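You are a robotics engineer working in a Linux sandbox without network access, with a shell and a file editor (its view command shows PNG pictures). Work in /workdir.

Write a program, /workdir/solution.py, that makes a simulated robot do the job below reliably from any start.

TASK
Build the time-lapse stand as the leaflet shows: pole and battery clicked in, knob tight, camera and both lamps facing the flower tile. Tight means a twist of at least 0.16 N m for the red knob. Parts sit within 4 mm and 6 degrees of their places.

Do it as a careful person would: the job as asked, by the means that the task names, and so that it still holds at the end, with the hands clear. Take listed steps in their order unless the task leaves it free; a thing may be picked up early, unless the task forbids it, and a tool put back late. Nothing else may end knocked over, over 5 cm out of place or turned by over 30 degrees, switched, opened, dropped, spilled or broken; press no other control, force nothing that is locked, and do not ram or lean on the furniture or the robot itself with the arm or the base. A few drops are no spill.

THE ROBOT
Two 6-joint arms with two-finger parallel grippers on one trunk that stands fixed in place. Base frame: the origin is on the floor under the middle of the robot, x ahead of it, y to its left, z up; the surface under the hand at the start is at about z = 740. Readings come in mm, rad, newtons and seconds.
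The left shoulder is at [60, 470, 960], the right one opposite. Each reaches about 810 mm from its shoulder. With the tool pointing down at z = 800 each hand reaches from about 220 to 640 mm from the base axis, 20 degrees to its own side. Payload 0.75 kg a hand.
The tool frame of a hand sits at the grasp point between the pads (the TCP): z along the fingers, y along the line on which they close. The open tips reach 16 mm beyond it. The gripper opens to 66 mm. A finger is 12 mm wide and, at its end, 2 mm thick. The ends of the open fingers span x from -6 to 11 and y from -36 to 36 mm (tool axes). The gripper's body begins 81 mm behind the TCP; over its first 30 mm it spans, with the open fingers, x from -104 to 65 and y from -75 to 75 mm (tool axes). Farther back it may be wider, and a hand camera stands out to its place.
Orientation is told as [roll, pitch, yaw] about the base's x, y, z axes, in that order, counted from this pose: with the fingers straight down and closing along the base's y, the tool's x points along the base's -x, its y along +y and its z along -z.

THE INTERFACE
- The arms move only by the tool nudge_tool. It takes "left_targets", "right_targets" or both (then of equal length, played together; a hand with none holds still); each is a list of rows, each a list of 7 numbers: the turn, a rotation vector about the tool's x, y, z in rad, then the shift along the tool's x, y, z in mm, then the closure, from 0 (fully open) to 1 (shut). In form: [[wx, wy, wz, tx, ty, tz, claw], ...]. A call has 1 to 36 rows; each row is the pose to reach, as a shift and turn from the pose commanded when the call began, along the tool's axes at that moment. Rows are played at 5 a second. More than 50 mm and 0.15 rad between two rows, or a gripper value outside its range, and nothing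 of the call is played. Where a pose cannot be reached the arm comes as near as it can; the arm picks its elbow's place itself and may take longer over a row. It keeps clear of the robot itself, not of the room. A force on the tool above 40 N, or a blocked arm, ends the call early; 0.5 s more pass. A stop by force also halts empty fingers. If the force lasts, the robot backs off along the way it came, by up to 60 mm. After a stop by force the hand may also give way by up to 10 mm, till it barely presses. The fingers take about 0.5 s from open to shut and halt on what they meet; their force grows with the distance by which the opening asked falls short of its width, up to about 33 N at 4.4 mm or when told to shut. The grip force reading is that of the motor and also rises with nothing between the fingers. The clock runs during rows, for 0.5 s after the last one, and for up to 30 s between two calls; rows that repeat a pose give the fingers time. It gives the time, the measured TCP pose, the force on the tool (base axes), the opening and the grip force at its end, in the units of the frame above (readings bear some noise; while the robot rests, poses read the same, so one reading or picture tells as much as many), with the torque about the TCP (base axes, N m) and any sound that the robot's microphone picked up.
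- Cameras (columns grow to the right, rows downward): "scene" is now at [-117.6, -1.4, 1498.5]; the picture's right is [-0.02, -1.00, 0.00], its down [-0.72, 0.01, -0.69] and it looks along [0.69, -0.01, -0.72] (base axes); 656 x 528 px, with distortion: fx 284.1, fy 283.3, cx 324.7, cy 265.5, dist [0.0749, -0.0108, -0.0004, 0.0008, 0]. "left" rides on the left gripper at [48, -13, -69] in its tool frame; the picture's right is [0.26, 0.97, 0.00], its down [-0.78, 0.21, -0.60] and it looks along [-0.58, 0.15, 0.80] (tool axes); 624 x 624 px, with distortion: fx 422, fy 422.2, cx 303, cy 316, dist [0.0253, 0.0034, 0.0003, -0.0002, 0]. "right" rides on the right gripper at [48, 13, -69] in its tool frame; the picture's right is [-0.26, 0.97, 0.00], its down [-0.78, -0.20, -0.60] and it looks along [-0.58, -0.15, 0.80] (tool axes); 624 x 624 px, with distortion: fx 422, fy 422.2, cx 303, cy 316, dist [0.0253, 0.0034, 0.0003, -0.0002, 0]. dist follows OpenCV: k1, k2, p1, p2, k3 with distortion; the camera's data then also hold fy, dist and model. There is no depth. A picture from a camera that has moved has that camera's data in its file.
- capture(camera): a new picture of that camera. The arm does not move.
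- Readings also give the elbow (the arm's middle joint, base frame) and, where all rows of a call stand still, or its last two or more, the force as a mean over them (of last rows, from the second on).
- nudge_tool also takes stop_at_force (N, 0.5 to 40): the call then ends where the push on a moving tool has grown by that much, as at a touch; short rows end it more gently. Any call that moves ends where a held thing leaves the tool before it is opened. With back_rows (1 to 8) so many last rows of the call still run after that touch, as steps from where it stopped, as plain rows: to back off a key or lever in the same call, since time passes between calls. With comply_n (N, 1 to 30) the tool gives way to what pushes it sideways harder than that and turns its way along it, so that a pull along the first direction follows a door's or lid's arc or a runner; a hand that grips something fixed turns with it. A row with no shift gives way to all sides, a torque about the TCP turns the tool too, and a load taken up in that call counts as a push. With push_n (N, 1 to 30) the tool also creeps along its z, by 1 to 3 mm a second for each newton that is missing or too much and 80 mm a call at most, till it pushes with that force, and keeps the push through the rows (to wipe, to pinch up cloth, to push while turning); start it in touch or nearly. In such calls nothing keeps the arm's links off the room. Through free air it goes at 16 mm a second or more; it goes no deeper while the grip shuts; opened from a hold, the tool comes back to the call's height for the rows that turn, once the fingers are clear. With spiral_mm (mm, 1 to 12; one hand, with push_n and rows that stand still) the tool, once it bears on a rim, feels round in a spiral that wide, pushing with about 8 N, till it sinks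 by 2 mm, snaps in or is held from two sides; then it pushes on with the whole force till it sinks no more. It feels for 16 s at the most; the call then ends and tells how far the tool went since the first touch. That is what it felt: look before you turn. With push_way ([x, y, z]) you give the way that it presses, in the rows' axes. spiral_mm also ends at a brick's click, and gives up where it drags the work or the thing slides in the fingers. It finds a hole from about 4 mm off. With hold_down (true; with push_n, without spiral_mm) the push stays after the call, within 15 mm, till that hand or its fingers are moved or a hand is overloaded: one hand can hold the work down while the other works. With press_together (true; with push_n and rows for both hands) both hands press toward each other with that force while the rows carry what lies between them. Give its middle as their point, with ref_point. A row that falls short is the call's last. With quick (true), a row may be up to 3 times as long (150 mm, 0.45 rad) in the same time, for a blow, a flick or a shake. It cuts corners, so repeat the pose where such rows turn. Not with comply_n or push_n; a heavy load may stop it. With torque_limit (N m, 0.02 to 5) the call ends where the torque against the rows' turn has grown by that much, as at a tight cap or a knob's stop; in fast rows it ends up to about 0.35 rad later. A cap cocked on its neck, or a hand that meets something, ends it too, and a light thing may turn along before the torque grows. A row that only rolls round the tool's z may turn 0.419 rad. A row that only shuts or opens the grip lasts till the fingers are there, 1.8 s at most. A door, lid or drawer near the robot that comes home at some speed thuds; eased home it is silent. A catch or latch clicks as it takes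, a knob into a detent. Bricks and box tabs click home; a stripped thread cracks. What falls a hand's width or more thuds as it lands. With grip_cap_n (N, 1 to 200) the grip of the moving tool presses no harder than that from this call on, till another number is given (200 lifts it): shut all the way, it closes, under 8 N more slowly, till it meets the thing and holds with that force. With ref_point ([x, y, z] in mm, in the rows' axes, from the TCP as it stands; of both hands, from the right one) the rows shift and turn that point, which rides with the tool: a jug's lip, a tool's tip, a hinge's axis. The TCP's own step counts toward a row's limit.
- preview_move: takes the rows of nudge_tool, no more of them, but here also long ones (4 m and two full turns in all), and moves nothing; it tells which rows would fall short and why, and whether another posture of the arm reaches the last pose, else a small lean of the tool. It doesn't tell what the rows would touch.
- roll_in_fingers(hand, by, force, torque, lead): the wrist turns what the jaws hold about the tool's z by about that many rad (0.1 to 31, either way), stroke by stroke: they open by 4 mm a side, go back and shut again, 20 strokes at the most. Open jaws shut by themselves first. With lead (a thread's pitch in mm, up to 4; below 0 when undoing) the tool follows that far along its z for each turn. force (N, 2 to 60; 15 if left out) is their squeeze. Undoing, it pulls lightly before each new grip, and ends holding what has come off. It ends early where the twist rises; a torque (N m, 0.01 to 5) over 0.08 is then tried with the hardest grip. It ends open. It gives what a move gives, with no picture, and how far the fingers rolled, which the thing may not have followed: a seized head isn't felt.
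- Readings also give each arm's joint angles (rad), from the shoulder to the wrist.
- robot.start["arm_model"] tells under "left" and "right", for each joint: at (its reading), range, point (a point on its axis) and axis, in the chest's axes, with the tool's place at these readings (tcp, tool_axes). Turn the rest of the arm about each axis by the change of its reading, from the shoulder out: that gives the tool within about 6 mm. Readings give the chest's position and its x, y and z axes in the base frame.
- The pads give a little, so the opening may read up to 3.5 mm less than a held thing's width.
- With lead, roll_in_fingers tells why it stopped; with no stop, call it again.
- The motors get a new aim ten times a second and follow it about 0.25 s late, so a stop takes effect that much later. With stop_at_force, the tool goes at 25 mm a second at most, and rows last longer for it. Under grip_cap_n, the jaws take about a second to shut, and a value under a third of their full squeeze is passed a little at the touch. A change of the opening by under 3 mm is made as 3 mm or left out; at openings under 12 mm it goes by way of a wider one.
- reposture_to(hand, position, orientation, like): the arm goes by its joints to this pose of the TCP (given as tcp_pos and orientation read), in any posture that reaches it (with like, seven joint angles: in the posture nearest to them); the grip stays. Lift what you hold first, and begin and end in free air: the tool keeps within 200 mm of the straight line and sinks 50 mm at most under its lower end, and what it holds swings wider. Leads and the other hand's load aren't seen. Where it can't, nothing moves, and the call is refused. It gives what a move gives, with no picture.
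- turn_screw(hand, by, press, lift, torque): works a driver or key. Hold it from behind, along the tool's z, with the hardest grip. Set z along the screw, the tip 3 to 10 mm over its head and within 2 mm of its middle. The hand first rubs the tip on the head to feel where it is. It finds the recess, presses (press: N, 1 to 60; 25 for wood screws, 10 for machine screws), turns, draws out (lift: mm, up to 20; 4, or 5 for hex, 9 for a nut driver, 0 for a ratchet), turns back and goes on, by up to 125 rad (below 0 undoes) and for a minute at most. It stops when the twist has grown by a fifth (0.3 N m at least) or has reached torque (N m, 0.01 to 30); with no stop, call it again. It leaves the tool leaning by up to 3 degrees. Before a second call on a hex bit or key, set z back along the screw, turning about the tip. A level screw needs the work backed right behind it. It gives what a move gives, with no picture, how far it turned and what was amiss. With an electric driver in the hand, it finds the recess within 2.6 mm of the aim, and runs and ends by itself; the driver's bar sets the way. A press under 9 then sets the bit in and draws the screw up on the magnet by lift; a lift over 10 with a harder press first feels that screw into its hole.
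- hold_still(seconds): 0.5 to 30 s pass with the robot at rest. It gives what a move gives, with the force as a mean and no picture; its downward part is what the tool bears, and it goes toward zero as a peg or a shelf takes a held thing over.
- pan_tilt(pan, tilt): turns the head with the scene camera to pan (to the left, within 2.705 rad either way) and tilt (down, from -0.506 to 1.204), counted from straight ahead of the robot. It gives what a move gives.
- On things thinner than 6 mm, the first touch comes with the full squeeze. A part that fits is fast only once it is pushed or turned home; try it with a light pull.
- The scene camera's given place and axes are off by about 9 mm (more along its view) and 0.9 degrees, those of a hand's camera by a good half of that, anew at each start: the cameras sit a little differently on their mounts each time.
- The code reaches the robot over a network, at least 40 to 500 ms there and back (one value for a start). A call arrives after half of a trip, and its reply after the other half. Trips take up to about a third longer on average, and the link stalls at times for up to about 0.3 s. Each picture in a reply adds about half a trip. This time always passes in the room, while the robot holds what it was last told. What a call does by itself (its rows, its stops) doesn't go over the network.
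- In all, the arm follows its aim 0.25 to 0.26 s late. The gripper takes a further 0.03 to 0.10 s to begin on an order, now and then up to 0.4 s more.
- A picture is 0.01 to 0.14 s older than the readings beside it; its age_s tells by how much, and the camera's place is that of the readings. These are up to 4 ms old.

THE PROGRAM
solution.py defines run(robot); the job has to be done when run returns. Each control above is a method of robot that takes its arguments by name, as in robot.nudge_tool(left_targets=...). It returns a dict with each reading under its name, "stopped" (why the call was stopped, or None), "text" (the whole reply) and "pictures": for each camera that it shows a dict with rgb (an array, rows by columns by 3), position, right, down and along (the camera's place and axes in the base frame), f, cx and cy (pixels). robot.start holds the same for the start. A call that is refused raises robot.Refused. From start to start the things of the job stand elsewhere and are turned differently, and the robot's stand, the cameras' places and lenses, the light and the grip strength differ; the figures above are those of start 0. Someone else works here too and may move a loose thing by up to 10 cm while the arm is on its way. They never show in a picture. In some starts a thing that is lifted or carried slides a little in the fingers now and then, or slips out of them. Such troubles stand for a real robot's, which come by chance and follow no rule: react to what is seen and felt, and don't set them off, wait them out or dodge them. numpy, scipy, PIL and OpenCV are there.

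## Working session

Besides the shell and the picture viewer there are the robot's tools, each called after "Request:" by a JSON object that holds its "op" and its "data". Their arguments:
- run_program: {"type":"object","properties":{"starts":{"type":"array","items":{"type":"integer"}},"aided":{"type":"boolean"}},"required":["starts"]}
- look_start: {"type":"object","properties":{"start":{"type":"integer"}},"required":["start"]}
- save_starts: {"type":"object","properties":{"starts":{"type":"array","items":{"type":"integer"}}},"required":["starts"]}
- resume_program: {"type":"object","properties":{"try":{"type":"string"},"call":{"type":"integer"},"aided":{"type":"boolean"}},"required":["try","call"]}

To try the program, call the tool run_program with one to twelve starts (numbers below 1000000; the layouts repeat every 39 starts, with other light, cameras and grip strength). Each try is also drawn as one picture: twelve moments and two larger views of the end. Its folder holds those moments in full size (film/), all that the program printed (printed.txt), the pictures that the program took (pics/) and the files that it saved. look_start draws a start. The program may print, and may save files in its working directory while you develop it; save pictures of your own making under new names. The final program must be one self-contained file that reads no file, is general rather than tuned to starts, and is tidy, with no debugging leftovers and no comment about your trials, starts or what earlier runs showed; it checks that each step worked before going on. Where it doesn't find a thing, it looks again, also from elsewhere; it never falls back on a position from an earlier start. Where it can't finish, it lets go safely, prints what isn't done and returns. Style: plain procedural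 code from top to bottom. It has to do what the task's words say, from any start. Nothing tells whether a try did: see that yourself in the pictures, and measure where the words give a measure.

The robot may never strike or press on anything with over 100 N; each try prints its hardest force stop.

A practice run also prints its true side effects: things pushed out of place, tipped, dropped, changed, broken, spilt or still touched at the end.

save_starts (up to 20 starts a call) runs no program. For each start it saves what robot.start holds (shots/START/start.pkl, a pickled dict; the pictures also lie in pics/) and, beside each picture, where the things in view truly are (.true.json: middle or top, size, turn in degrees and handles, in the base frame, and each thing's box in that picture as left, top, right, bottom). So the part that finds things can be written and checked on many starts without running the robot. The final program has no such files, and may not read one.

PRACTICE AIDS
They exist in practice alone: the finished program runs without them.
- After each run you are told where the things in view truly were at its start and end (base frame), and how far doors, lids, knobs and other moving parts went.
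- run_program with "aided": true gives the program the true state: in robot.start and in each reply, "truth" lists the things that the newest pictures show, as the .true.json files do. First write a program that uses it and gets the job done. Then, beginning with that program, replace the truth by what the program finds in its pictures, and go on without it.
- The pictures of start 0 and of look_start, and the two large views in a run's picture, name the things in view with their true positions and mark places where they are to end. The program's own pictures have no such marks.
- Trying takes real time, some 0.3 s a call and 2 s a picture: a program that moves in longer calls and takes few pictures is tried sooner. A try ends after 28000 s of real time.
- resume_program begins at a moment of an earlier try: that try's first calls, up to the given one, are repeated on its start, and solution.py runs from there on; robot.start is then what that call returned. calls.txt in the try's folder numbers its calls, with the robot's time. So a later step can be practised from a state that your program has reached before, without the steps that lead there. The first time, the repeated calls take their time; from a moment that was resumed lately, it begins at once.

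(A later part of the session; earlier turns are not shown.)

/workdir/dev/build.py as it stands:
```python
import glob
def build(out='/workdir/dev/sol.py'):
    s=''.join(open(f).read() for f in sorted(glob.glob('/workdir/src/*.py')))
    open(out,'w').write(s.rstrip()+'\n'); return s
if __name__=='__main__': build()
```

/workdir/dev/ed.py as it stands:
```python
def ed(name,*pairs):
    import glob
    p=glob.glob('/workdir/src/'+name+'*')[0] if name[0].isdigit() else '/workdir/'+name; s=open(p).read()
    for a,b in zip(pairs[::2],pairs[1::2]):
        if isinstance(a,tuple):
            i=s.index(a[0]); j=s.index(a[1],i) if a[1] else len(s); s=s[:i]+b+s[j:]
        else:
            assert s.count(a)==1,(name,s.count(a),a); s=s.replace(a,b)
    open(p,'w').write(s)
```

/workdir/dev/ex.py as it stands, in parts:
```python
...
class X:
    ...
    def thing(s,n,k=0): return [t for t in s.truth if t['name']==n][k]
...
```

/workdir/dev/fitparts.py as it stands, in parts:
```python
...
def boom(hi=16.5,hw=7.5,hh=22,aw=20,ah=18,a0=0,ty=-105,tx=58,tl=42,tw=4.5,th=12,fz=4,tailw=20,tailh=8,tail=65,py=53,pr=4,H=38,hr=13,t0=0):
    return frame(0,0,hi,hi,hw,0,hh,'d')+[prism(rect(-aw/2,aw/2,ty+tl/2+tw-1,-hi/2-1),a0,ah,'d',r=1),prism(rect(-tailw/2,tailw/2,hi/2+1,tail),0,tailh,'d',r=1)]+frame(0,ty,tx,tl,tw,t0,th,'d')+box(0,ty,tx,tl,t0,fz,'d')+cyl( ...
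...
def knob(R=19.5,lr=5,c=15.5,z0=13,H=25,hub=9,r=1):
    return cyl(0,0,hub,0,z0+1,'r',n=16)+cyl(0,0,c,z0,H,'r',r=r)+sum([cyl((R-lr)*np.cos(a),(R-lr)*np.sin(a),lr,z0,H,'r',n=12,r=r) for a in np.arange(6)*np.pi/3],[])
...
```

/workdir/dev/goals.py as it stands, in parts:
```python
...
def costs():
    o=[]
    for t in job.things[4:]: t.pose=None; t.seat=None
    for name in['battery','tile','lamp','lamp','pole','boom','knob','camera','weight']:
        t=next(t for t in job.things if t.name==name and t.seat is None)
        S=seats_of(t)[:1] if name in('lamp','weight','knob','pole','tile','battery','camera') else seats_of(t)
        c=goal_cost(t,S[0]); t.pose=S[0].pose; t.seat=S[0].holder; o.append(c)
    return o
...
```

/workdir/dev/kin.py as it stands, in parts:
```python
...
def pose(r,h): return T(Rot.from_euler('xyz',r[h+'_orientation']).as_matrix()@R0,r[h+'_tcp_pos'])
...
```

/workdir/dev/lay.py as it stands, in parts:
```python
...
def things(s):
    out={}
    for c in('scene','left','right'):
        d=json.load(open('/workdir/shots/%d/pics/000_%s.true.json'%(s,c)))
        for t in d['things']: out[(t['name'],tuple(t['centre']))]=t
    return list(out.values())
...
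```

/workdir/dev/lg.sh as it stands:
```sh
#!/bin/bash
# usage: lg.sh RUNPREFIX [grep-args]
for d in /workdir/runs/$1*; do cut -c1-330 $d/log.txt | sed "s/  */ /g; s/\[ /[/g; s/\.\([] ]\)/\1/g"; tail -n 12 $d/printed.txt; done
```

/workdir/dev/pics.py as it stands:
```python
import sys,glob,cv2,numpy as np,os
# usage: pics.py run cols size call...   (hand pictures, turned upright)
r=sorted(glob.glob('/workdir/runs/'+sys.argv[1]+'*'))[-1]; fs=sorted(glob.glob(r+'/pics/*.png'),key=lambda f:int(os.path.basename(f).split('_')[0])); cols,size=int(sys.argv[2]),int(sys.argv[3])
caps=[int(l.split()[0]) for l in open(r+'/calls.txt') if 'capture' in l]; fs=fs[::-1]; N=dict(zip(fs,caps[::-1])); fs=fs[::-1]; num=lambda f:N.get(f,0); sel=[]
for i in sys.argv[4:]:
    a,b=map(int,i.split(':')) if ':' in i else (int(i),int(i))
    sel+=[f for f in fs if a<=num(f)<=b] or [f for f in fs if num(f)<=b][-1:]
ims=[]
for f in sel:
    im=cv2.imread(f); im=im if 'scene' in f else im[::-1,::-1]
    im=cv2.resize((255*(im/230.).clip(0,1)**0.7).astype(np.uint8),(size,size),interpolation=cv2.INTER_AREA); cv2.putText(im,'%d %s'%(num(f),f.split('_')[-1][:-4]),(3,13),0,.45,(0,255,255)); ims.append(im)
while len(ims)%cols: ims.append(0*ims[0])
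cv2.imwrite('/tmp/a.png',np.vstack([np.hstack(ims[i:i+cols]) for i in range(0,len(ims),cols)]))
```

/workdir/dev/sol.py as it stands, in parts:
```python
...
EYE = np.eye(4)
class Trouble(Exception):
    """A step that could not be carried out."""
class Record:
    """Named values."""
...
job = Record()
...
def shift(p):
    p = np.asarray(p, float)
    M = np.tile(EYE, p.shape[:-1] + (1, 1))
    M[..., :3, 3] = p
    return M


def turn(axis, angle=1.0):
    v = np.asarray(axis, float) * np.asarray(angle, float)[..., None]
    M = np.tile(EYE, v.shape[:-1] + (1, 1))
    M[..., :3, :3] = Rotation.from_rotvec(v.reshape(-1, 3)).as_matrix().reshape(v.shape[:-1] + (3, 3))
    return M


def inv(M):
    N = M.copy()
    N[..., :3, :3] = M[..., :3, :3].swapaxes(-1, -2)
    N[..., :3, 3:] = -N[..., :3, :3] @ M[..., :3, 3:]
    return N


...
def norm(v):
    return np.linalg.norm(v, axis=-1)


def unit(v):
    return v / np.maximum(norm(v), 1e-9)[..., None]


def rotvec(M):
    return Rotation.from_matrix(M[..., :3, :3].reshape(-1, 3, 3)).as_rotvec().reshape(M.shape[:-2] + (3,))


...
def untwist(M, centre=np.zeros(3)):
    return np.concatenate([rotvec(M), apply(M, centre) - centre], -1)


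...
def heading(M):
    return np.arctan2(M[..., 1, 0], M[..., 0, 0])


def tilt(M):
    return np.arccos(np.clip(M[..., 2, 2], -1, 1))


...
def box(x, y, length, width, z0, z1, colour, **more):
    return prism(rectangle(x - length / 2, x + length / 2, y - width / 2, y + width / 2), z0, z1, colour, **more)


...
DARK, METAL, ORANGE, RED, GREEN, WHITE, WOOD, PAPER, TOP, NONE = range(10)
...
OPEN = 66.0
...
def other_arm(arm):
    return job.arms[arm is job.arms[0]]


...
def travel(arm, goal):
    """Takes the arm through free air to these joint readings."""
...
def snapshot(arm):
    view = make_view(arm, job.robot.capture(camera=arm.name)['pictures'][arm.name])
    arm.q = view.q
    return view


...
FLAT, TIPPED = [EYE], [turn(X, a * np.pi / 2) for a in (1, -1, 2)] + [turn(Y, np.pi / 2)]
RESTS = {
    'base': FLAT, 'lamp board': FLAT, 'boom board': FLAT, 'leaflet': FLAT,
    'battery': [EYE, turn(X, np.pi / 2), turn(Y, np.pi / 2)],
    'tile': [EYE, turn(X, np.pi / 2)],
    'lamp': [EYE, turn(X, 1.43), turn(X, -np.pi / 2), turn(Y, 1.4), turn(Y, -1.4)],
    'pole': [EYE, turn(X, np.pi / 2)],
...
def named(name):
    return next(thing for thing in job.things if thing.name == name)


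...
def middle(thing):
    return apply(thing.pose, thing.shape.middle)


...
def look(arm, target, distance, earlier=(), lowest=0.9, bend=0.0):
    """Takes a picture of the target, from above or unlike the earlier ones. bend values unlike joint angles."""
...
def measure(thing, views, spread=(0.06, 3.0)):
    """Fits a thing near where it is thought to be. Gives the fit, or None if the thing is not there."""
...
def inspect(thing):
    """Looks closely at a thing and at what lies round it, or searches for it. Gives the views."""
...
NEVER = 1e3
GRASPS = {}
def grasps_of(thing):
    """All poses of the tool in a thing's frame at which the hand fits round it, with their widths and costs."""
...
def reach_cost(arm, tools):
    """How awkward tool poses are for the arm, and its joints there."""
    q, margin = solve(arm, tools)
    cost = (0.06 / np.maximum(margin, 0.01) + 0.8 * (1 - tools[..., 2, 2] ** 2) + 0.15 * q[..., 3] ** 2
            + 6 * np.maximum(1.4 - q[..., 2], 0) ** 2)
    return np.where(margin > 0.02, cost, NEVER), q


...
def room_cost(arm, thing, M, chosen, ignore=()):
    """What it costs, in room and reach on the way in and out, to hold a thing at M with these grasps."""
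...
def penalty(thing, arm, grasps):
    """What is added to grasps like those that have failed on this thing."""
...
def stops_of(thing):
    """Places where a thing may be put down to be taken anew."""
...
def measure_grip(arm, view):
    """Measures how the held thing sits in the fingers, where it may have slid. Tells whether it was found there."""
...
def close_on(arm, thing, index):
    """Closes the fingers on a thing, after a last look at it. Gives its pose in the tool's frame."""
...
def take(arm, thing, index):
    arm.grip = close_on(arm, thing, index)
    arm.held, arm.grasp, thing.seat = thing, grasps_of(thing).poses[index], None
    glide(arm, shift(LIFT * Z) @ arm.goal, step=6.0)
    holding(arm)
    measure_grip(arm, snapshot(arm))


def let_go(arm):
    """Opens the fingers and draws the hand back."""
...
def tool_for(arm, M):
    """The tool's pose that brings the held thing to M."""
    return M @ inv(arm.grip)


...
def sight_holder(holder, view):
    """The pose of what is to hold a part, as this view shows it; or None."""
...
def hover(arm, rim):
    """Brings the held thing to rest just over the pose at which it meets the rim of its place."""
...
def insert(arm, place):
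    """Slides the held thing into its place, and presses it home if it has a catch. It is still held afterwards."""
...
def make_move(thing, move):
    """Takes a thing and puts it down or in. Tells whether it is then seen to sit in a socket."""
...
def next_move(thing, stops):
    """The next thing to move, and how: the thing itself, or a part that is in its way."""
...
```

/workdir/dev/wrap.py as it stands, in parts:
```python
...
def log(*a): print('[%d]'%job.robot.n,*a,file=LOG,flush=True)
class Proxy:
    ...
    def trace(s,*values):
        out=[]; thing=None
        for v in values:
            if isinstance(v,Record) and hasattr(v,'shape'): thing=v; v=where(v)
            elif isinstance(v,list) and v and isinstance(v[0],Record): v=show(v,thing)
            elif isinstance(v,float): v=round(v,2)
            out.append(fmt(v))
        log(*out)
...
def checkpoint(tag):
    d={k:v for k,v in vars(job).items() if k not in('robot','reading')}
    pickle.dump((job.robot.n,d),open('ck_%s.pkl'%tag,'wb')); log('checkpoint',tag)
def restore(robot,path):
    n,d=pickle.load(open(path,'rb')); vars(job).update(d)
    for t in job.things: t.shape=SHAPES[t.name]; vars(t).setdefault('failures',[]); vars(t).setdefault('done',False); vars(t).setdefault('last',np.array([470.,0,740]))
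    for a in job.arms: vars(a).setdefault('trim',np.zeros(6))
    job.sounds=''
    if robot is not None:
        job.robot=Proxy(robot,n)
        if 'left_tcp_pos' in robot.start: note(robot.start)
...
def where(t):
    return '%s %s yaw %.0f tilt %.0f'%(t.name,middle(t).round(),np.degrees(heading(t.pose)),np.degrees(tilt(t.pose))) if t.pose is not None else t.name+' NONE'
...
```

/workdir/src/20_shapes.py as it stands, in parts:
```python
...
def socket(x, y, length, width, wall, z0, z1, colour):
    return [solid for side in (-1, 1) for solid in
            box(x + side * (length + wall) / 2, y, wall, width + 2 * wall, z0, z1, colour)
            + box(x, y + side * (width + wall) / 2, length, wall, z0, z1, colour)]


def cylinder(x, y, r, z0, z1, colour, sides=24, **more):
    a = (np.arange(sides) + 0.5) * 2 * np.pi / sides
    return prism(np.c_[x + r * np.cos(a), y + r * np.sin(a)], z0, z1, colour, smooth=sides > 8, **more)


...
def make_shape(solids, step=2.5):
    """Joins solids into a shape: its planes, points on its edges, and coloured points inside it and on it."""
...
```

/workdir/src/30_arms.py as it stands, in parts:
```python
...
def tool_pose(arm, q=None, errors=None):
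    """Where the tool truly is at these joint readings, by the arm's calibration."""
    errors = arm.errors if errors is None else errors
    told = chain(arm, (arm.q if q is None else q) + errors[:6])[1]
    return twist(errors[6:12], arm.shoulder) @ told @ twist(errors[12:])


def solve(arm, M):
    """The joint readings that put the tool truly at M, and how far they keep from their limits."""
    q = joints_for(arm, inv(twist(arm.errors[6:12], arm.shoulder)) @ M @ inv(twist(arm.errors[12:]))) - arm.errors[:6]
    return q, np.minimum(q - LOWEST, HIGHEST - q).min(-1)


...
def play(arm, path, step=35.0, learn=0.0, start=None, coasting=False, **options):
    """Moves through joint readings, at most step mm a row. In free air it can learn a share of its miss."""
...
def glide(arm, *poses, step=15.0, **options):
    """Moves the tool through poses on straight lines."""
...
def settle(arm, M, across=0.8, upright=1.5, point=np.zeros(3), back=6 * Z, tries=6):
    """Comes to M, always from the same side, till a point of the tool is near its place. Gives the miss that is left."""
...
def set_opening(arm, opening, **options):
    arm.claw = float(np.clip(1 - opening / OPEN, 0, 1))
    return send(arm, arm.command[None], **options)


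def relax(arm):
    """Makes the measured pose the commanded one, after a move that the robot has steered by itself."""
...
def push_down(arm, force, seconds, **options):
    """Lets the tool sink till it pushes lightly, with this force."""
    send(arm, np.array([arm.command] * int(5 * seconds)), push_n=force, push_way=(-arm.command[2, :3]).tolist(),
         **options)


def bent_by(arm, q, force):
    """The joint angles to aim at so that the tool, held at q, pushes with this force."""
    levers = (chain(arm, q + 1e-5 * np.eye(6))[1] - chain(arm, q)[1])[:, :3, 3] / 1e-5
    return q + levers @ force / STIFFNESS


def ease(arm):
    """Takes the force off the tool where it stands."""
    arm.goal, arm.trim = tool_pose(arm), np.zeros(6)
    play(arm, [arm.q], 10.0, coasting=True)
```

```bash
cd /workdir; dev/lg.sh 041 | tail -n +15 | grep -v "nudge_tool {'push_n': 2\|\] grip [a-z]* 0.9\|\] holder base 0.9\|seen [a-z]* \(0.9\|1.0\)" | cut -c1-170 | awk '!/drag/ || NR%3==0'
```

```text
[60] pull base [561 -57 763] yaw -88 tilt 0 20.3 4.83 1 right 1.12 [551.7 -72.6] -91.61
[66] closed right 28.1 27.8 [0.3 -0.1 0.1 0.5 -0.8 -0.7]
[67] drag [-2.4 -1.8 0 ] [2.1 -6.6 0 ] 0.72 [13.5 13.3 -7.2] 28.1
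[70] drag [-0.9 -4.3 0 ] [4.3 -4.7 0 ] 0.59 [7.5 12.1 -7.8] 27.8
[78] pull base [550 -67 763] yaw -91 tilt 0 16.64 4.25 1 right 1.09 [546.4 -76.2] -90.57
[89] closed right 28.1 27.8 [-0.2 -0 -0.1 -0.3 0.1 -0.7]
[90] drag [-1.1 -2.8 0 ] [1.3 -5.1 -0 ] -0.41 [14.1 14.9 -5.9] 28.1
[100] pull base [545 -73 763] yaw -91 tilt 0 15.03 3.66 0 right 3.02 [404.9 -71.6] -92.39
[108] closed right 36.1 35.9 [-0.2 -0.1 -0.2 0.3 -3.2 -0.8]
[110] drag [-4.1 0.9 0 ] [-10.5 11.3 -0 ] -1.11 [18.5 10.3 -8.6] 35.9
[113] drag [-8.4 6 0 ] [-7.4 9.9 -0 ] -1.12 [16.5 3.3 -7.1] 35.9
[116] drag [-10.8 8.3 0 ] [2.1 -5.2 -0 ] -0.51 [18.8 4.4 -2.2] 36.1
[117] nudge_tool {} | stopped in row 3 (right hand): the held thing left the tool; 
[135] pull base [450 -68 765] yaw -90 tilt 0 4.34 1.97 0 right 1.55 [399.9 -68 ] -90.44
[141] closed right 36.1 35.9 [0.1 0.1 -0.2 -0.9 0.5 -1.2]
[143] drag [-4.6 0.8 0 ] [-14.9 9.6 -0 ] -1.24 [15.4 7.7 -6.5] 36.1
[146] drag [-10.4 5 0 ] [-5.9 5.5 -0 ] -1.69 [12 -1.3 -0.1] 36.1
[149] drag [-12.6 6.2 0 ] [-2.7 0.2 -0 ] -0.93 [14.6 -1.8 -0.3] 35.9
[157] checkpoint walk
[161] lights 0 battery [507 262 762] yaw 104 tilt 1
[161] plan battery [507 262 762] yaw 104 tilt 1 9.4 l w56 z30 7>7 to [342 112]; r w26 z28 30>30 to [471 -147]S
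[174] closed left 56 55.2 [-0.1 -0.4 0 2.2 -0.8 2.2]
[183] put down battery [-0.2 -0 -0 0.2 0.5 -0.8]
[190] lights 0 battery [341 111 757] yaw -125 tilt 0
[190] plan battery [341 111 757] yaw -125 tilt 0 4.53 r w26 z28 29>29 to [472 -147]S
[199] closed right 26 25.3 [-0.1 0 0.5 -1.7 1.2 -0.5]
[214] hover 4 [0 0.2 -0.3 -0.2 -0.3 -1.6]
[215] sunk {} 3.8 [0.2 0.1 0 -1 0.5 -3.8] [-2.2 -1.2 4.7]
[218] press 6 [3.1 1.5 10.7] [0.23, 0.03, -0.03] [0 0.1 -0.2 -0.2 0.1 -2.8]
[219] press 12 [5.5 4.2 14 ] [0.22, 0.09, 0.08] [0.1 -0.1 -0.2 -0.2 0 -3.5]
[220] press 18 [3.5 3.4 17.5] [0.38, -0.32, -0.23] [-0 -0.1 -0.4 -0.5 -0.4 -4.3]
[221] nudge_tool {} | heard: snap
[221] press 24 [10.7 9.5 17.1] [0.27, -0.1, 0.09] [-0.1 0 -0.5 -0.3 -0.2 -7.6]
[226] sits battery 0.97 53 [-0.4 -0.2 -0.2 0.4 -0.2 0.1]
[226] checkpoint 0battery
[230] plan tile [539 -418 752] yaw -53 tilt 9 3.93 r w56 z22 8>0 to [368 -69]S
[241] closed right 56 55.0 [-0.1 0.1 -0 0.1 -1.2 1.2]
[253] hover 3 [-0.2 0.2 0 -1 0.4 -1.9]
[254] sunk {} 2.5 [-0.3 -0.3 -0 -0 -1.3 -2.5] [1 1.1 2.5]
[255] sunk {'spiral_mm': 3} 3.1 [-0.7 -1.3 0.3 -0.1 -0.9 -3.1] [7.6 8.7 3.6]
[256] sunk {} 3.1 [-0.7 -1.3 0.1 -0.2 -0.9 -3.1] [3.6 6 5.6]
[264] hover 1 [-0 0.1 -0.3 0.3 -0.9 -0.2]
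[265] sunk {} 4.1 [-0.3 -0 0.2 0.9 -0.4 -4.1] [-1.6 -3.1 8.1]
[272] sits tile 0.99 136 [-0.7 0.2 0 0.4 0.8 -1.2]
[272] checkpoint 1tile
[276] plan lamp [524 204 755] yaw 107 tilt 82 8.81 l w44 z83 15>15 to [497 427]; l w18 z66 21>60 to [367 32]S
[284] closed left 44.0 43.0 [-0.1 -0.1 0.1 1.1 0 -1.3]
[294] put down lamp [0.2 0.6 0.3 -3.7 0.5 -0.2]
[301] plan lamp [477 376 749] yaw -16 tilt 82 4.36 l w18 z66 21>60 to [367 32]S
[312] nudge_tool {} | stopped in row 2 (left hand): the force on the tool passed its limit at 44 N (the readings are from after the stop); 
[312] TROUBLE the left arm was stopped: stopped in row 2 (left hand): the force on the tool passed its limit at 44 N (the readings are from after the stop); the commanded
[323] plan lamp [481 381 749] yaw -20 tilt 82 4.38 l w18 z55 44>37 to [367 32]S
[330] closed left 18.0 17.0 [0 -0 0.2 -0.3 -0.3 -0.4]
[334] holder base 1.0 13 [0 0 0 -0 0.4 -0.1]
[338] hover 1 [0.1 -0.2 0.1 0.7 1 -0.9]
[339] sunk {} 14.9 [-0.1 0.1 0.1 -0.4 -0.7 -14.9] [0.8 0.4 3.2]
[342] press 2 [1.3 -1.3 9.2] [-0.11, 0.15, -0.13] [0.1 -0.1 0 0.3 0.1 -2.6]
[347] sits lamp 0.95 66 [0.1 -0.3 0.2 -0.1 0.1 -1 ]
[347] checkpoint 2lamp
[351] plan lamp [532 140 755] yaw -91 tilt 82 14.51 l w44 z95 22>60 to [367 -170]S; r w44 z96 0>0 to [367 -170]S
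[351] or move knob [457 153 758] yaw -136 tilt 1 17.85 l w35 z27 7>7 to [535 445]
[351] or move boom [460 -321 765] yaw -92 tilt 0 18.24 r w32 z19 0>0 to [497 -508]
[351] or move pole [585 282 831] yaw -76 tilt 0 20.22 l w26 z62 52>37 to [470 540]
[351] or move weight [424 221 757] yaw -10 tilt 0 17.9 l w38 z19 0>0 to [490 455]
[359] closed left 44.0 43.0 [-0 -0.3 -0.4 -0.4 -0.6 -0 ]
[363] grip lamp 0.85 80 [-0 0 -0.1 0.1 -0 -0.2]
[363] holder base None
[365] holder base 0.86 180 [0 -0 -0 0.1 -0 -0.5]
[378] hover 5 [0.3 0.2 0.2 -0.6 1.2 -3.4]
[379] sunk {} 1.2 [-0.9 0.2 0.2 1 -2.9 -1.2] [0.8 -0.3 3.7]
[380] sunk {'spiral_mm': 3} 18.6 [-0.7 -0.9 0.5 2 1.4 -18.6] [-1.2 1.2 0.1]
[387] holder base None
[392] plan lamp [368 -177 814] yaw 1 tilt 1 3.49 r w44 z96 1>0 to [367 -171]S
[402] closed right 44.0 43.0 [0.1 0 0.1 -0.1 -0.4 -0.6]
[410] hover 1 [0 -0.1 0 0.3 0.2 0.9]
[411] sunk {} 7.2 [0.1 -0 0.1 -0.7 0.5 -7.2] [1.4 0.6 3.1]
[412] sunk {'spiral_mm': 3} 18.5 [0.4 0.2 0.8 0 -0.6 -18.5] [-0.8 -2.5 3.9]
[419] sits lamp 0.94 63 [-0.4 -0 0.7 0 -0.7 -0.5]
[419] checkpoint 3lamp
[423] plan pole [585 281 833] yaw -76 tilt 0 7.21 l w26 z90 52>52 to [472 -70]S
[432] closed left 26 25.3 [0 0 0.3 0 0.7 0.1]
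[437] grip pole 0.8 77 [-0 0.1 -0 -0 0 0.1]
[437] holder base 0.83 41 [-0.1 -0.1 0.1 0.8 -1.4 0.1]
[443] hover 2 [0 -0 -0.1 -0 0.3 -0.9]
[444] sunk {} 16.3 [0.3 -0.4 -0 2 0.9 -16.3] [1 -0.8 1.9]
[447] press 6 [-2.2 1.3 15.5] [-0.03, -0.14, 0.02] [-0.2 0.2 0.5 0.5 0.6 -1.7]
[448] nudge_tool {} | heard: snap
[448] press 12 [7.1 -8.1 15.9] [0.01, -0.05, -0.12] [-0.3 0.1 0.6 0.8 0.4 -2.4]
[453] holder base 0.84 318 [-0 0.1 0 0.1 -0.4 0 ]
[453] sits pole 0.91 55 [0.3 -0 0.1 0.7 0.2 0 ]
[453] checkpoint 4pole
[457] plan boom [460 -321 765] yaw -91 tilt 0 4.95 r w32 z18 15>14 to [473 -68]S
[459] seen boom 0.89 394 [0.2 0 -0 -0.3 -0.5 -0.3]
[463] closed right 32 31.3 [0.3 0 0 -0.1 0.2 1 ]
[465] grip boom 0.89 277 [-0 -0.2 0.1 0.8 -0 0.2]
[468] grip boom 0.86 277 [-0 0 0 -0 -0 -0]
[468] holder pole 0.86 21 [0 -0.2 -0 0.5 -0.6 -0.3]
[474] hover 2 [-0.3 0.1 -0.1 -1.1 -0.2 -0.7]
[475] sunk {} 15.1 [0.4 0.8 -0.1 -0.3 0.7 -15.1] [1.9 3.2 3.1]
[478] press 2 [6.3 6.3 7 ] [-0.16, 0.05, -0.04] [-0.5 0.2 0.5 -0 -0.2 -5.3]
[483] holder pole 0.91 24 [-0.1 0 0 -1.1 -0 -2.2]
[483] sits boom 0.88 378 [2.6 0.2 0.4 0.5 1.1 2.1]
[483] checkpoint 5boom
```

```bash
cd /workdir; python dev/pics.py 041 4 300 299 301 303 321; dev/lg.sh 041 | grep -E "^\[(30[2-9]|31[0-9])\]" | cut -c1-150; python - <<'E'
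import sys; sys.path.insert(0,'/workdir/dev')
from ed import ed
ed('20',"""SHAPES = {
    'base': make_shape(
        box(0, 0, 250, 190, 0, 20, DARK, radius=4) + socket(0, -40, 57.3, 57.3, 4.75, 20, 24, METAL)
        + socket(102, -40, 18.5, 18.5, 4.8, 20, 38, METAL) + socket(-102, -40, 18.5, 18.5, 4.8, 20, 38, METAL)
        + socket(0, 65, 26.5, 26.5, 4.8, 20, 46, METAL) + socket(78, 65, 56.5, 26.5, 4.8, 20, 32, ORANGE), 3),
""","""BASE = (box(0, 0, 250, 190, 0, 20, DARK, radius=4) + socket(0, -40, 57.3, 57.3, 4.75, 20, 24, METAL)
        + socket(102, -40, 18.5, 18.5, 4.8, 20, 38, METAL) + socket(-102, -40, 18.5, 18.5, 4.8, 20, 38, METAL)
        + socket(0, 65, 26.5, 26.5, 4.8, 20, 46, METAL) + socket(78, 65, 56.5, 26.5, 4.8, 20, 32, ORANGE))
SHAPES = {
    'base': make_shape(BASE, 3),
    'base with pole': make_shape(BASE + pole_solids(shift([0, 65, 20])), 3),
""",("    'pole': make_shape(\n","    'boom': make_shape("),"    'pole': make_shape(pole_solids(EYE)),\n",
"DARK, METAL, ORANGE,",'''def pole_solids(at):
    return (box(0, 0, 26, 26, 0, 140, METAL, radius=0.8, at=at) + box(0, 0, 16, 16, 137, 163.5, METAL, radius=0.8, at=at)
            + cylinder(0, 0, 3.6, 162, 174, METAL, sides=12, at=at))


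DARK, METAL, ORANGE,''')
ed('72',"'boom': ('pole', [shift(140 * Z)], 23.5),","'boom': ('base', [shift([0, 65, 160])], 23.5),")
ed('80',"""    return result and result.parts[0].pose
""","""    return result.parts[0].pose if result is not None and result.amount > 20 else None
""")
ed('85',("    force = 3 * unit(","    M = tool_pose(arm) @ grip"),'''    force = 6 * unit(tools[0, :3, 3] - arm.goal[:3, 3])
    for M, near in [(M, 12) for M in tools[1:-1:2]] + [(tools[-1], 4)]:
        for _ in range(6):
            stopped = play(arm, [bent_by(arm, solve(arm, M)[0], force)], 8.0)
            behind = (M - tool_pose(arm))[:3, 3] * [1, 1, 0]
            trace('drag', force, behind, (M - tool_pose(arm))[2, 3], arm.force, arm.opening)
            force = force + 0.2 * behind
            if stopped or norm(behind) < near or norm(force) > 22:
                break
        if stopped or norm(force) > 22:
            break
''')
E
python dev/build.py
cat > solution.py <<'E'
import sys; sys.path.insert(0,'/workdir/dev')
from wrap import *
def run(robot):
    restore(robot,'/workdir/runs/041_start1/ck_5boom.pkl')
    b=named('base'); b.shape=SHAPES['base with pole']; job.things.remove(named('pole')); named('boom').seat=b
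    t=named('knob')
    for k in range(3):
        inspect(t); moved,move=next_move(t,stops_of(t))
        if move.place.holder is None: make_move(moved,move)
        else: break
    arm=move.arm; place=move.place
    take(arm,t,move.grasp)
    holder=place.holder
    travel(arm,solve(arm,tool_for(arm,shift(35*Z)@place.pose))[0])
    v=snapshot(arm); measure_grip(arm,v); seen=sight_holder(holder,v); job.rim=seen@shift(10*Z)@place.local
    checkpoint('knob')
    hover(arm,job.rim)
    for options in ({}, {'spiral_mm': 3}, {}):
        push_down(arm, 2, 0.4 if options else 2, **options)
        trace('sunk', options, untwist(inv(job.rim) @ t.pose), arm.force)
        snapshot(arm)
    relax(arm)
    checkpoint('on')
    look(other_arm(arm),middle(t),200,lowest=0.1,earlier=[Record(pivot=middle(t)+200*Z,q=arm.q)])
E
```

```text
[303] seen lamp 0.99 113 [0.3 0.6 0 -0.2 0.6 -0 ]
[312] nudge_tool {} | stopped in row 2 (left hand): the force on the tool passed its limit at 44 N (the readings are from after the stop); 
[312] TROUBLE the left arm was stopped: stopped in row 2 (left hand): the force on the tool passed its limit at 44 N (the readings are from after the 
```

View /tmp/a.png

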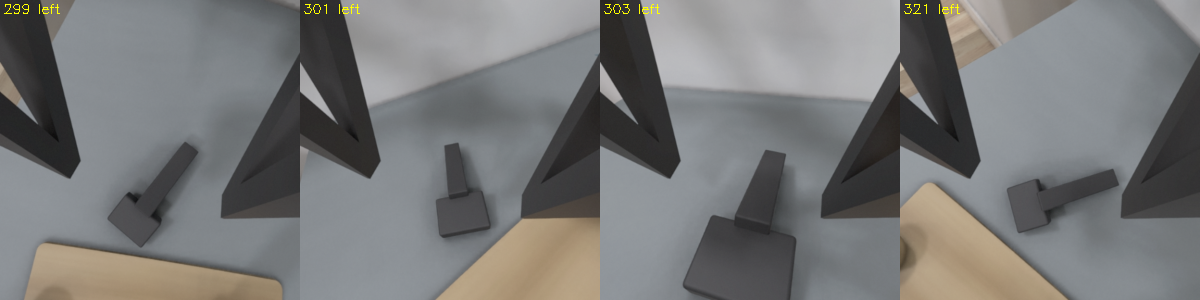

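Request:
{"op": "resume_program", "data": {"try": "041_start1", "call": 483}}

```text
start 1: the program ran to its end; ended at 897 s after 35 calls; force stops 1, the hardest at 44 N; side effects: rig knob is still touched; picture: runs/042_start1/film.png
truly, at the start (base frame, mm): stand base middle [563.0, -59.0, 763.0], turned -88.0 degrees; flower tile middle [539.0, -420.0, 753.0], turned -53.0 degrees; camera boom middle [460.0, -323.0, 765.0], turned -92.0 degrees; counterweight middle [425.0, 220.0, 756.0], turned -66.0 degrees; little camera middle [639.0, -369.0, 758.0], turned 70.0 degrees; little lamp middle [525.0, 202.0, 755.0], turned 107.0 degrees; little lamp middle [533.0, 138.0, 755.0], turned -91.0 degrees; orange battery middle [509.0, 261.0, 764.0], turned -76.0 degrees; square pole middle [586.0, 280.0, 833.0], turned -76.0 degrees; red knob middle [458.0, 151.0, 758.0], turned -76.0 degrees; boom and camera board middle [508.0, -315.0, 748.0], turned -90.0 degrees; pole and lamp board middle [529.0, 219.0, 750.0], turned -76.0 degrees
truly, at the end (base frame, mm): stand base middle [429.0, -28.0, 763.0], turned -73.0 degrees; flower tile middle [390.0, -39.0, 768.0], turned 107.0 degrees; camera boom middle [460.0, -19.0, 918.0], turned -73.0 degrees; counterweight middle [424.0, 225.0, 756.0], turned -67.0 degrees; little camera middle [639.0, -369.0, 758.0], turned 70.0 degrees; little lamp middle [363.0, 52.0, 814.0], turned 17.0 degrees; little lamp middle [418.0, -131.0, 814.0], turned -163.0 degrees; orange battery middle [514.0, -84.0, 778.0], turned 106.0 degrees; square pole middle [492.0, -9.0, 847.0], turned -73.0 degrees; red knob middle [251.0, 418.0, 1064.0], turned 170.0 degrees; boom and camera board middle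 [508.0, -315.0, 748.0], turned -90.0 degrees
```

```bash
cd /workdir; dev/lg.sh 042 | cut -c1-170; python dev/pics.py 042 4 300 484:520
```

```text
[487] plan knob [457 152 758] yaw -136 tilt 1 5.72 l w35 z21 44>44 to [472 -69]S
[489] seen knob 0.9 78 [-0.4 1.2 0.1 0.2 0.7 -0.4]
[495] closed left 35.3 32.7 [0.2 -0.3 0.2 -0 0.5 -0.5]
[497] grip knob 0.87 58 [-0 0.8 0 0.9 0 -0.1]
[501] grip knob 0.8 58 [-0 0.1 0 0 -0 -0 ]
[501] holder boom 0.72 220 [0.3 -1.2 0.2 -0.2 -0.9 -1.4]
[501] checkpoint knob
[507] hover 2 [-0 -0.3 -0.1 0.8 0.7 1 ]
[508] sunk {} [0.1 -0.4 0.3 0.3 0.7 -1.5] [0.6 -0.9 4 ]
[510] nudge_tool {'push_n': 2, 'spiral_mm': 3} | the left went: [3.0, -1.1, -0.4]
[510] sunk {'spiral_mm': 3} [0.9 -0.3 1.7 1.2 4.2 -2.1] [-3.1 7.7 3.3]
[512] sunk {} [0.9 -0.4 1.9 1.3 4.2 -2.1] [-4.3 8.1 4.9]
[515] checkpoint on
```

View /tmp/a.png

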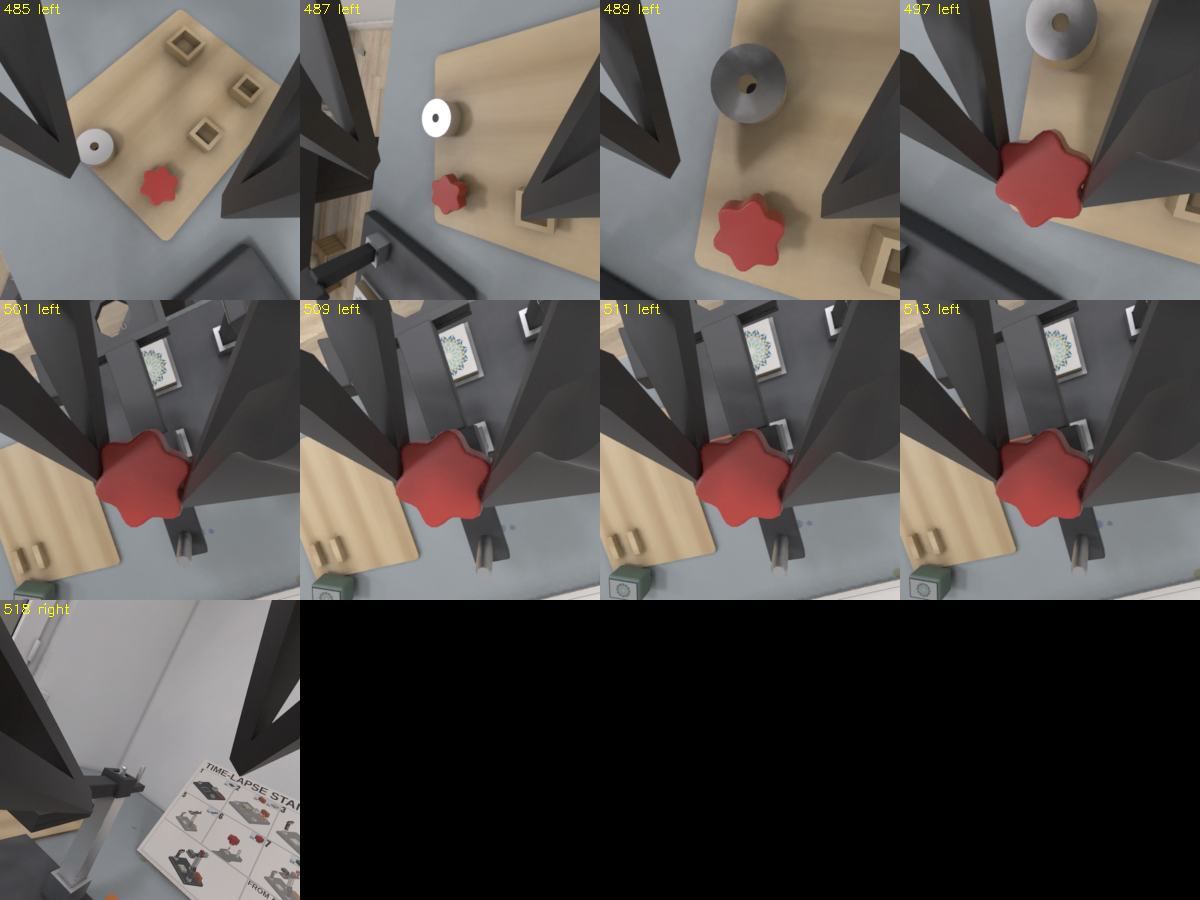

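```bash
cd /workdir; python - <<'E'
import sys; sys.path.insert(0,'/workdir/dev')
from ed import ed
ed('70',"""        GRASPS[thing.name].last_costs = (thing.name == 'pole') * 0.015 * GRASPS[thing.name].poses[:, 2, 3]
""","","""    costs[1:1 + len(goals)] += grasps.last_costs
""","""    for i, goal in enumerate(goals, 1):
        for a, arm in enumerate(job.arms):
            if goal.holder is not None and thing.name == 'pole':
                costs[i, a] += 0.015 * grasps.poses[:, 2, 3]
            if goal.holder is not None and thing.name == 'knob':
                costs[i, a] += stroke_cost(arm, goal.pose, grasps)[0]
""","def plan_moves(",'''def stroke_cost(arm, M, grasps):
    """For each grasp of the knob at M: how poor it is for screwing, and by how many lobes one stroke can turn it."""
    cost, q = reach_cost(arm, M @ turn(Z, -np.arange(13) * np.pi / 12)[:, None] @ grasps.poses)
    fine = (cost < 4) & (np.abs(np.diff(q, axis=0, prepend=q[:1])).max(-1) < 0.6)
    lobes = (np.cumprod(fine, 0).sum(0) - 1) // 4
    slant = 1 + grasps.poses[:, 2, 2]
    return np.where((lobes > 0) & (np.abs(grasps.poses[:, 2, 1]) < 0.1), 9 / np.maximum(lobes, 1) - 3 + 12 * slant, NEVER), lobes


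def plan_moves(''')
E
python dev/build.py
cat > solution.py <<'E'
import sys; sys.path.insert(0,'/workdir/dev')
from wrap import *
def run(robot):
    restore(robot,'/workdir/runs/041_start1/ck_5boom.pkl')
    b=named('base'); b.shape=SHAPES['base with pole']; job.things.remove(named('pole')); named('boom').seat=b
    t=named('knob')
    for k in range(3):
        inspect(t); moved,move=next_move(t,stops_of(t))
        if move.place.holder is None: make_move(moved,move)
        else: break
    arm=move.arm; place=move.place
    take(arm,t,move.grasp)
    holder=place.holder
    travel(arm,solve(arm,tool_for(arm,shift(35*Z)@place.pose))[0])
    v=snapshot(arm); measure_grip(arm,v); seen=sight_holder(holder,v); job.rim=rim=seen@shift(10*Z)@place.local
    job.lobes=lobes=stroke_cost(arm,place.pose,grasps_of(t))[1][move.grasp]; log(lobes,arm.q)
    checkpoint('knob')
    hover(arm,job.rim)
    push_down(arm,2,2); trace('sunk',untwist(inv(rim)@t.pose),arm.force)
    relax(arm); grip=arm.grip; z=t.pose[2,3]-rim[2,3]
    for k in range(14):
        T=shift(z*Z)@rim@turn(Z,-np.linspace(0,lobes*np.pi/3,4*lobes+1))@inv(grip)
        path=[bent_by(arm,q,-2*Z) for q in solve(arm,T)[0]]
        for part in (path[1:2*lobes+1],path[2*lobes+1:]):
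            s=play(arm,part,torque_limit=0.3)
            P=inv(rim)@tool_pose(arm)@grip
            trace('turn',k,untwist(P),arm.force,job.reading[arm.name+'_moment'],arm.opening)
            if s: break
        z=P[2,3]; ease(arm); arm.held=None
        set_opening(arm,54)
        if s: break
        T=shift(z*Z)@rim@turn(Z,-np.linspace(0,lobes*np.pi/3,4*lobes+1))@inv(grip)
        glide(arm,*T[::-1])
        miss=settle(arm,T[0],1.2,1.5,back=4*Z,tries=3)
        t.pose=shift(z*Z)@rim; v=snapshot(arm); r=measure(t,[v]); h=sight_holder(holder,v)
        if r and h is not None: trace('knob',r.score,untwist(inv(h@place.local)@r.parts[0].pose)); 
        set_opening(arm,0)
    let_go(arm)
E
```

```text
(no output)
```

Request:
{"op": "resume_program", "data": {"try": "041_start1", "call": 483}}

```text
start 1: the program ran to its end; ended at 1003 s after 108 calls; force stops 0; side effects: none; picture: runs/043_start1/film.png
truly, at the start (base frame, mm): stand base middle [563.0, -59.0, 763.0], turned -88.0 degrees; flower tile middle [539.0, -420.0, 753.0], turned -53.0 degrees; camera boom middle [460.0, -323.0, 765.0], turned -92.0 degrees; counterweight middle [425.0, 220.0, 756.0], turned -66.0 degrees; little camera middle [639.0, -369.0, 758.0], turned 70.0 degrees; little lamp middle [525.0, 202.0, 755.0], turned 107.0 degrees; little lamp middle [533.0, 138.0, 755.0], turned -91.0 degrees; orange battery middle [509.0, 261.0, 764.0], turned -76.0 degrees; square pole middle [586.0, 280.0, 833.0], turned -76.0 degrees; red knob middle [458.0, 151.0, 758.0], turned -76.0 degrees; boom and camera board middle [508.0, -315.0, 748.0], turned -90.0 degrees; pole and lamp board middle [529.0, 219.0, 750.0], turned -76.0 degrees
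truly, at the end (base frame, mm): stand base middle [412.0, -80.0, 763.0], turned -95.0 degrees; flower tile middle [372.0, -76.0, 768.0], turned 85.0 degrees; camera boom middle [444.0, -83.0, 918.0], turned -94.0 degrees; counterweight middle [425.0, 220.0, 756.0], turned -66.0 degrees; little camera middle [639.0, -369.0, 758.0], turned 70.0 degrees; little lamp middle [380.0, 18.0, 814.0], turned -5.0 degrees; little lamp middle [364.0, -172.0, 814.0], turned 176.0 degrees; orange battery middle [470.0, -163.0, 778.0], turned 85.0 degrees; square pole middle [477.0, -86.0, 847.0], turned -94.0 degrees; red knob middle [477.0, -86.0, 942.0], turned 73.0 degrees; boom and camera board middle [508.0, -315.0, 748.0], turned -90.0 degrees; camera stand leaflet middle [831.0, -136.0, 873.0], turned -83.0 degrees; pole and lamp board middle [529.0, 219.0, 750.0], turned -76.0 degrees
```

```bash
cd /workdir; dev/lg.sh 043 | cut -c1-170 | grep -v holder
```

```text
[487] plan knob [457 152 758] yaw -136 tilt 1 16.51 l w35 z25 14>15 to [341 103]; r w35 z27 45>45 to [398 -464]; r w35 z27 22>22 to [472 -69]S
[489] seen knob 0.98 43 [-0.2 0.1 -0.2 -0.3 0.6 -0.7]
[494] closed left 35.3 32.7 [-0.3 -0.1 -0.1 0 -0.6 -0.4]
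[496] grip knob 0.92 51 [-0 -1.5 0 1.4 0 -0.6]
[498] grip knob 0.92 51 [-0 -0.4 0 0.1 -0 -0.2]
[503] put down knob [-0 0.2 0 -0.6 2.1 0.1]
[510] plan knob [340 104 752] yaw -157 tilt 1 10.92 r w35 z27 38>37 to [472 -69]S
[513] seen knob 0.89 94 [0.2 0.2 1 -0.2 -0.6 -0.9]
[518] closed right 35.3 32.7 [-0.1 -0.2 0.2 0.3 0.2 -0.4]
[520] grip knob 0.84 83 [-0 1.5 0 0.5 -0 -1.2]
[522] grip knob 0.84 83 [0 -0.6 -0 0.2 -0 0 ]
[522] 2 [0.6 0.51 1.25 0.61 1.05 -1.1 ]
[522] checkpoint knob
[532] hover 4 [-0.2 0.1 0.2 -0.4 0.4 -0.3]
[533] sunk [-0.2 0.6 -1.3 0.3 1.8 -2.6] [0.8 -0.5 5.9]
[536] turn 0 [0.1 0.2 -59.8 0.2 1.3 -3.2] [-2.1 -4.3 6.1] [0.21, 0.1, 0.1] 32.9
[537] turn 0 [0 -0 -2.1 -0.5 1.2 -3.6] [-2.9 -4.8 6.5] [-0.17, 0.01, 0.19] 32.7
[544] knob 0.84 [-2.3 0.5 1.7 0.1 0.9 7.1]
[546] turn 1 [-0.1 -0.3 -60 0.6 1 -5.7] [-3.8 -6.5 -3.7] [0.03, 0.05, 0.08] 32.9
[547] turn 1 [0 -0 -2.1 0.1 1.2 -6 ] [-5.2 -10.2 -3.8] [-0.36, 0.01, 0.24] 32.7
[554] knob 0.84 [-2.4 -0.4 1.9 0.8 0.8 6.9]
[556] turn 2 [-0.2 -0.5 -59.9 2.7 1.3 -8.8] [0.1 -2.5 -5.5] [0.09, 0.01, 0.12] 32.9
[557] turn 2 [-0 -0 -2.1 3.3 1.6 -9.2] [0 -7.2 -5.3] [-0.18, 0.11, 0.21] 32.7
[566] turn 3 [0.1 -0.9 -60.7 6.1 3.4 -12.7] [1.9 -2.2 -5.3] [0.15, -0.08, 0.13] 32.7
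[567] turn 3 [0 -0 -2.1 9.1 5.5 -14.9] [-1.4 -8.7 -4.7] [-0.26, 0.09, 0.2] 32.7
[576] turn 4 [0.7 -0.5 -60.6 8.9 10.2 -17.3] [0.4 -4.1 -3.5] [-0.07, 0.0, 0.14] 31.5
[577] turn 4 [0 -0 -2.1 17.2 10.8 -17.9] [-5.7 -15.5 -1.1] [-0.57, 0.05, 0.22] 31.5
[586] nudge_tool {'torque_limit': 0.3} | stopped in row 4 (right hand): the torque grew by the amount asked; 
[586] turn 5 [-0.3 -0.5 -20.8 6.4 5.3 -21.3] [-2 -0.1 -3.5] [0.1, 0.22, 0.11] 33.8
```

```bash
cd /workdir; python - <<'E'
import sys; sys.path.insert(0,'/workdir/dev')
from ed import ed
ed('70',('def stroke_cost','def plan_moves'),'''def stroke_lobes(arm, M, grasps):
    """For each grasp of the knob at M, by how many lobes one stroke can turn it."""
    cost, q = reach_cost(arm, M @ turn(Z, -np.arange(17) * np.pi / 12)[:, None] @ grasps.poses)
    fine = (cost < 4) & (np.abs(np.diff(q, axis=0, prepend=q[:1])).max(-1) < 0.6) & (grasps.poses[:, 2, 2] < -0.4)
    return np.maximum(np.cumprod(fine, 0).sum(0) - 1, 0) // 4 * (grasps.widths == 35.3)


''',"costs[i, a] += stroke_cost(arm, goal.pose, grasps)[0]","costs[i, a] += np.array([NEVER, 3, 0.3, 0, 0])[stroke_lobes(arm, goal.pose, grasps)]")
ed('64',"""    spread = [0.003, 0.003, spread[0], spread[1], spread[1], 0.7] if RESTS[thing.name] is FLAT else np.repeat(spread, 3)
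""","""    spread = np.repeat(spread, 3)
    if RESTS[thing.name] is FLAT or thing.seat is not None:
        spread[[0, 1, 5]] = 0.004, 0.004, 0.8
""")
E
cat > src/87_screwing.py <<'E'


# ---------------------------------------------------------------- screwing the knob down

def stroke(arm, knob, lobes, push=0.0, pace=1):
    """Turns the gripped knob clockwise by so many lobes, or till it resists. Tells whether it did resist."""
    M = tool_pose(arm) @ arm.grip
    M = shift(M[:3, 3]) @ turn(Z, heading(M))
    way = tool_for(arm, M @ turn(Z, -np.linspace(0, lobes * np.pi / 3, 6 * lobes * pace + 1)[1:]))
    stopped = play(arm, [bent_by(arm, q, -push * Z) for q in solve(arm, way)[0]], torque_limit=TIGHT)
    turned = -rotvec(tool_pose(arm) @ arm.grip @ inv(M))[2] % (2 * np.pi)
    trace('stroke', lobes, np.degrees(turned), (tool_pose(arm) @ arm.grip - M)[:3, 3], arm.force, job.reading[arm.name + '_moment'], arm.opening)
    knob.pose = M @ turn(Z, -turned)
    return stopped is not None and 'torque' in stopped


def best_stroke(knob):
    """The arm and grasp that turn the knob farthest with the most upright hand, and by how many lobes."""
    grasps, options = grasps_of(knob), []
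    for arm in job.arms:
        lobes = stroke_lobes(arm, knob.pose, grasps)
        chosen = np.flatnonzero(lobes)
        costs = 6 / lobes[chosen] + 10 * (1 + grasps.poses[chosen, 2, 2]) + penalty(knob, arm, grasps)[chosen]
        for k in range(5):
            i = np.flatnonzero(lobes[chosen] >= k)
            if len(i):
                room = room_cost(arm, knob, knob.pose @ turn(Z, -k * np.pi / 3), chosen[i])
                costs[i] += room / (lobes[chosen[i]] + 1) + NEVER * (room >= NEVER)
        options += [(cost, arm, g, lobes[g]) for cost, g in zip(costs, chosen) if cost < NEVER]
    if not options:
        raise Trouble('no hand can turn the knob')
    return min(options, key=lambda option: option[0])[1:]


TIGHT = 0.3
E
python dev/build.py
cat > solution.py <<'E'
import sys; sys.path.insert(0,'/workdir/dev')
from wrap import *
def run(robot):
    restore(robot,'/workdir/runs/043_start1/ck_knob.pkl')
    t=named('knob'); arm=job.arms[1]; rim=job.rim; boom=named('boom')
    hover(arm,rim)
    push_down(arm,2,2); trace('sunk',untwist(inv(rim)@t.pose),arm.force)
    relax(arm)
    stroke(arm,t,2,2.0); M=t.pose; ease(arm); let_go(arm); t.pose=M; t.seat=boom
    checkpoint('on')
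    tight=0
    for k in range(30):
        arm,g,lobes=best_stroke(t)
        set_opening(arm,OPEN,grip_cap_n=12)
        arm.grip=close_on(arm,t,g); 
        log(k,arm.name,np.degrees(np.pi-tilt(grasps_of(t).poses[g])).round(),'height',(t.pose[2,3]-boom.pose[2,3]-24).round(1),job.reading[arm.name+'_gripper_force'])
        r=stroke(arm,t,lobes); ease(arm); let_go(arm)
        if k==0 or r: log([x for x in job.robot.truth if 'knob' in x['name']])
        tight+=r
        if tight==2: break
    snapshot(arm); log([x for x in job.robot.truth if 'knob' in x['name']])
    checkpoint('tight')
E
```

```text
(no output)
```

Request:
{"op": "resume_program", "data": {"try": "043_start1", "call": 522, "aided": true}}

```text
start 1: the program ran to its end; ended at 1391 s after 327 calls; force stops 0; side effects: none; picture: runs/044_start1/film.png
truly, at the start (base frame, mm): stand base middle [563.0, -59.0, 763.0], turned -88.0 degrees; flower tile middle [539.0, -420.0, 753.0], turned -53.0 degrees; camera boom middle [460.0, -323.0, 765.0], turned -92.0 degrees; counterweight middle [425.0, 220.0, 756.0], turned -66.0 degrees; little camera middle [639.0, -369.0, 758.0], turned 70.0 degrees; little lamp middle [525.0, 202.0, 755.0], turned 107.0 degrees; little lamp middle [533.0, 138.0, 755.0], turned -91.0 degrees; orange battery middle [509.0, 261.0, 764.0], turned -76.0 degrees; square pole middle [586.0, 280.0, 833.0], turned -76.0 degrees; red knob middle [458.0, 151.0, 758.0], turned -76.0 degrees; boom and camera board middle [508.0, -315.0, 748.0], turned -90.0 degrees; pole and lamp board middle [529.0, 219.0, 750.0], turned -76.0 degrees
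truly, at the end (base frame, mm): stand base middle [408.0, -77.0, 763.0], turned -93.0 degrees; flower tile middle [368.0, -74.0, 768.0], turned 87.0 degrees; camera boom middle [441.0, -80.0, 919.0], turned -93.0 degrees; counterweight middle [425.0, 220.0, 756.0], turned -66.0 degrees; little camera middle [639.0, -369.0, 758.0], turned 70.0 degrees; little lamp middle [373.0, 21.0, 814.0], turned -3.0 degrees; little lamp middle [363.0, -170.0, 814.0], turned 177.0 degrees; orange battery middle [469.0, -159.0, 778.0], turned 86.0 degrees; square pole middle [473.0, -81.0, 847.0], turned -93.0 degrees; red knob middle [473.0, -81.0, 937.0], turned -33.0 degrees; boom and camera board middle [508.0, -315.0, 748.0], turned -90.0 degrees; camera stand leaflet middle [831.0, -136.0, 873.0], turned -83.0 degrees; pole and lamp board middle [529.0, 219.0, 750.0], turned -76.0 degrees
```

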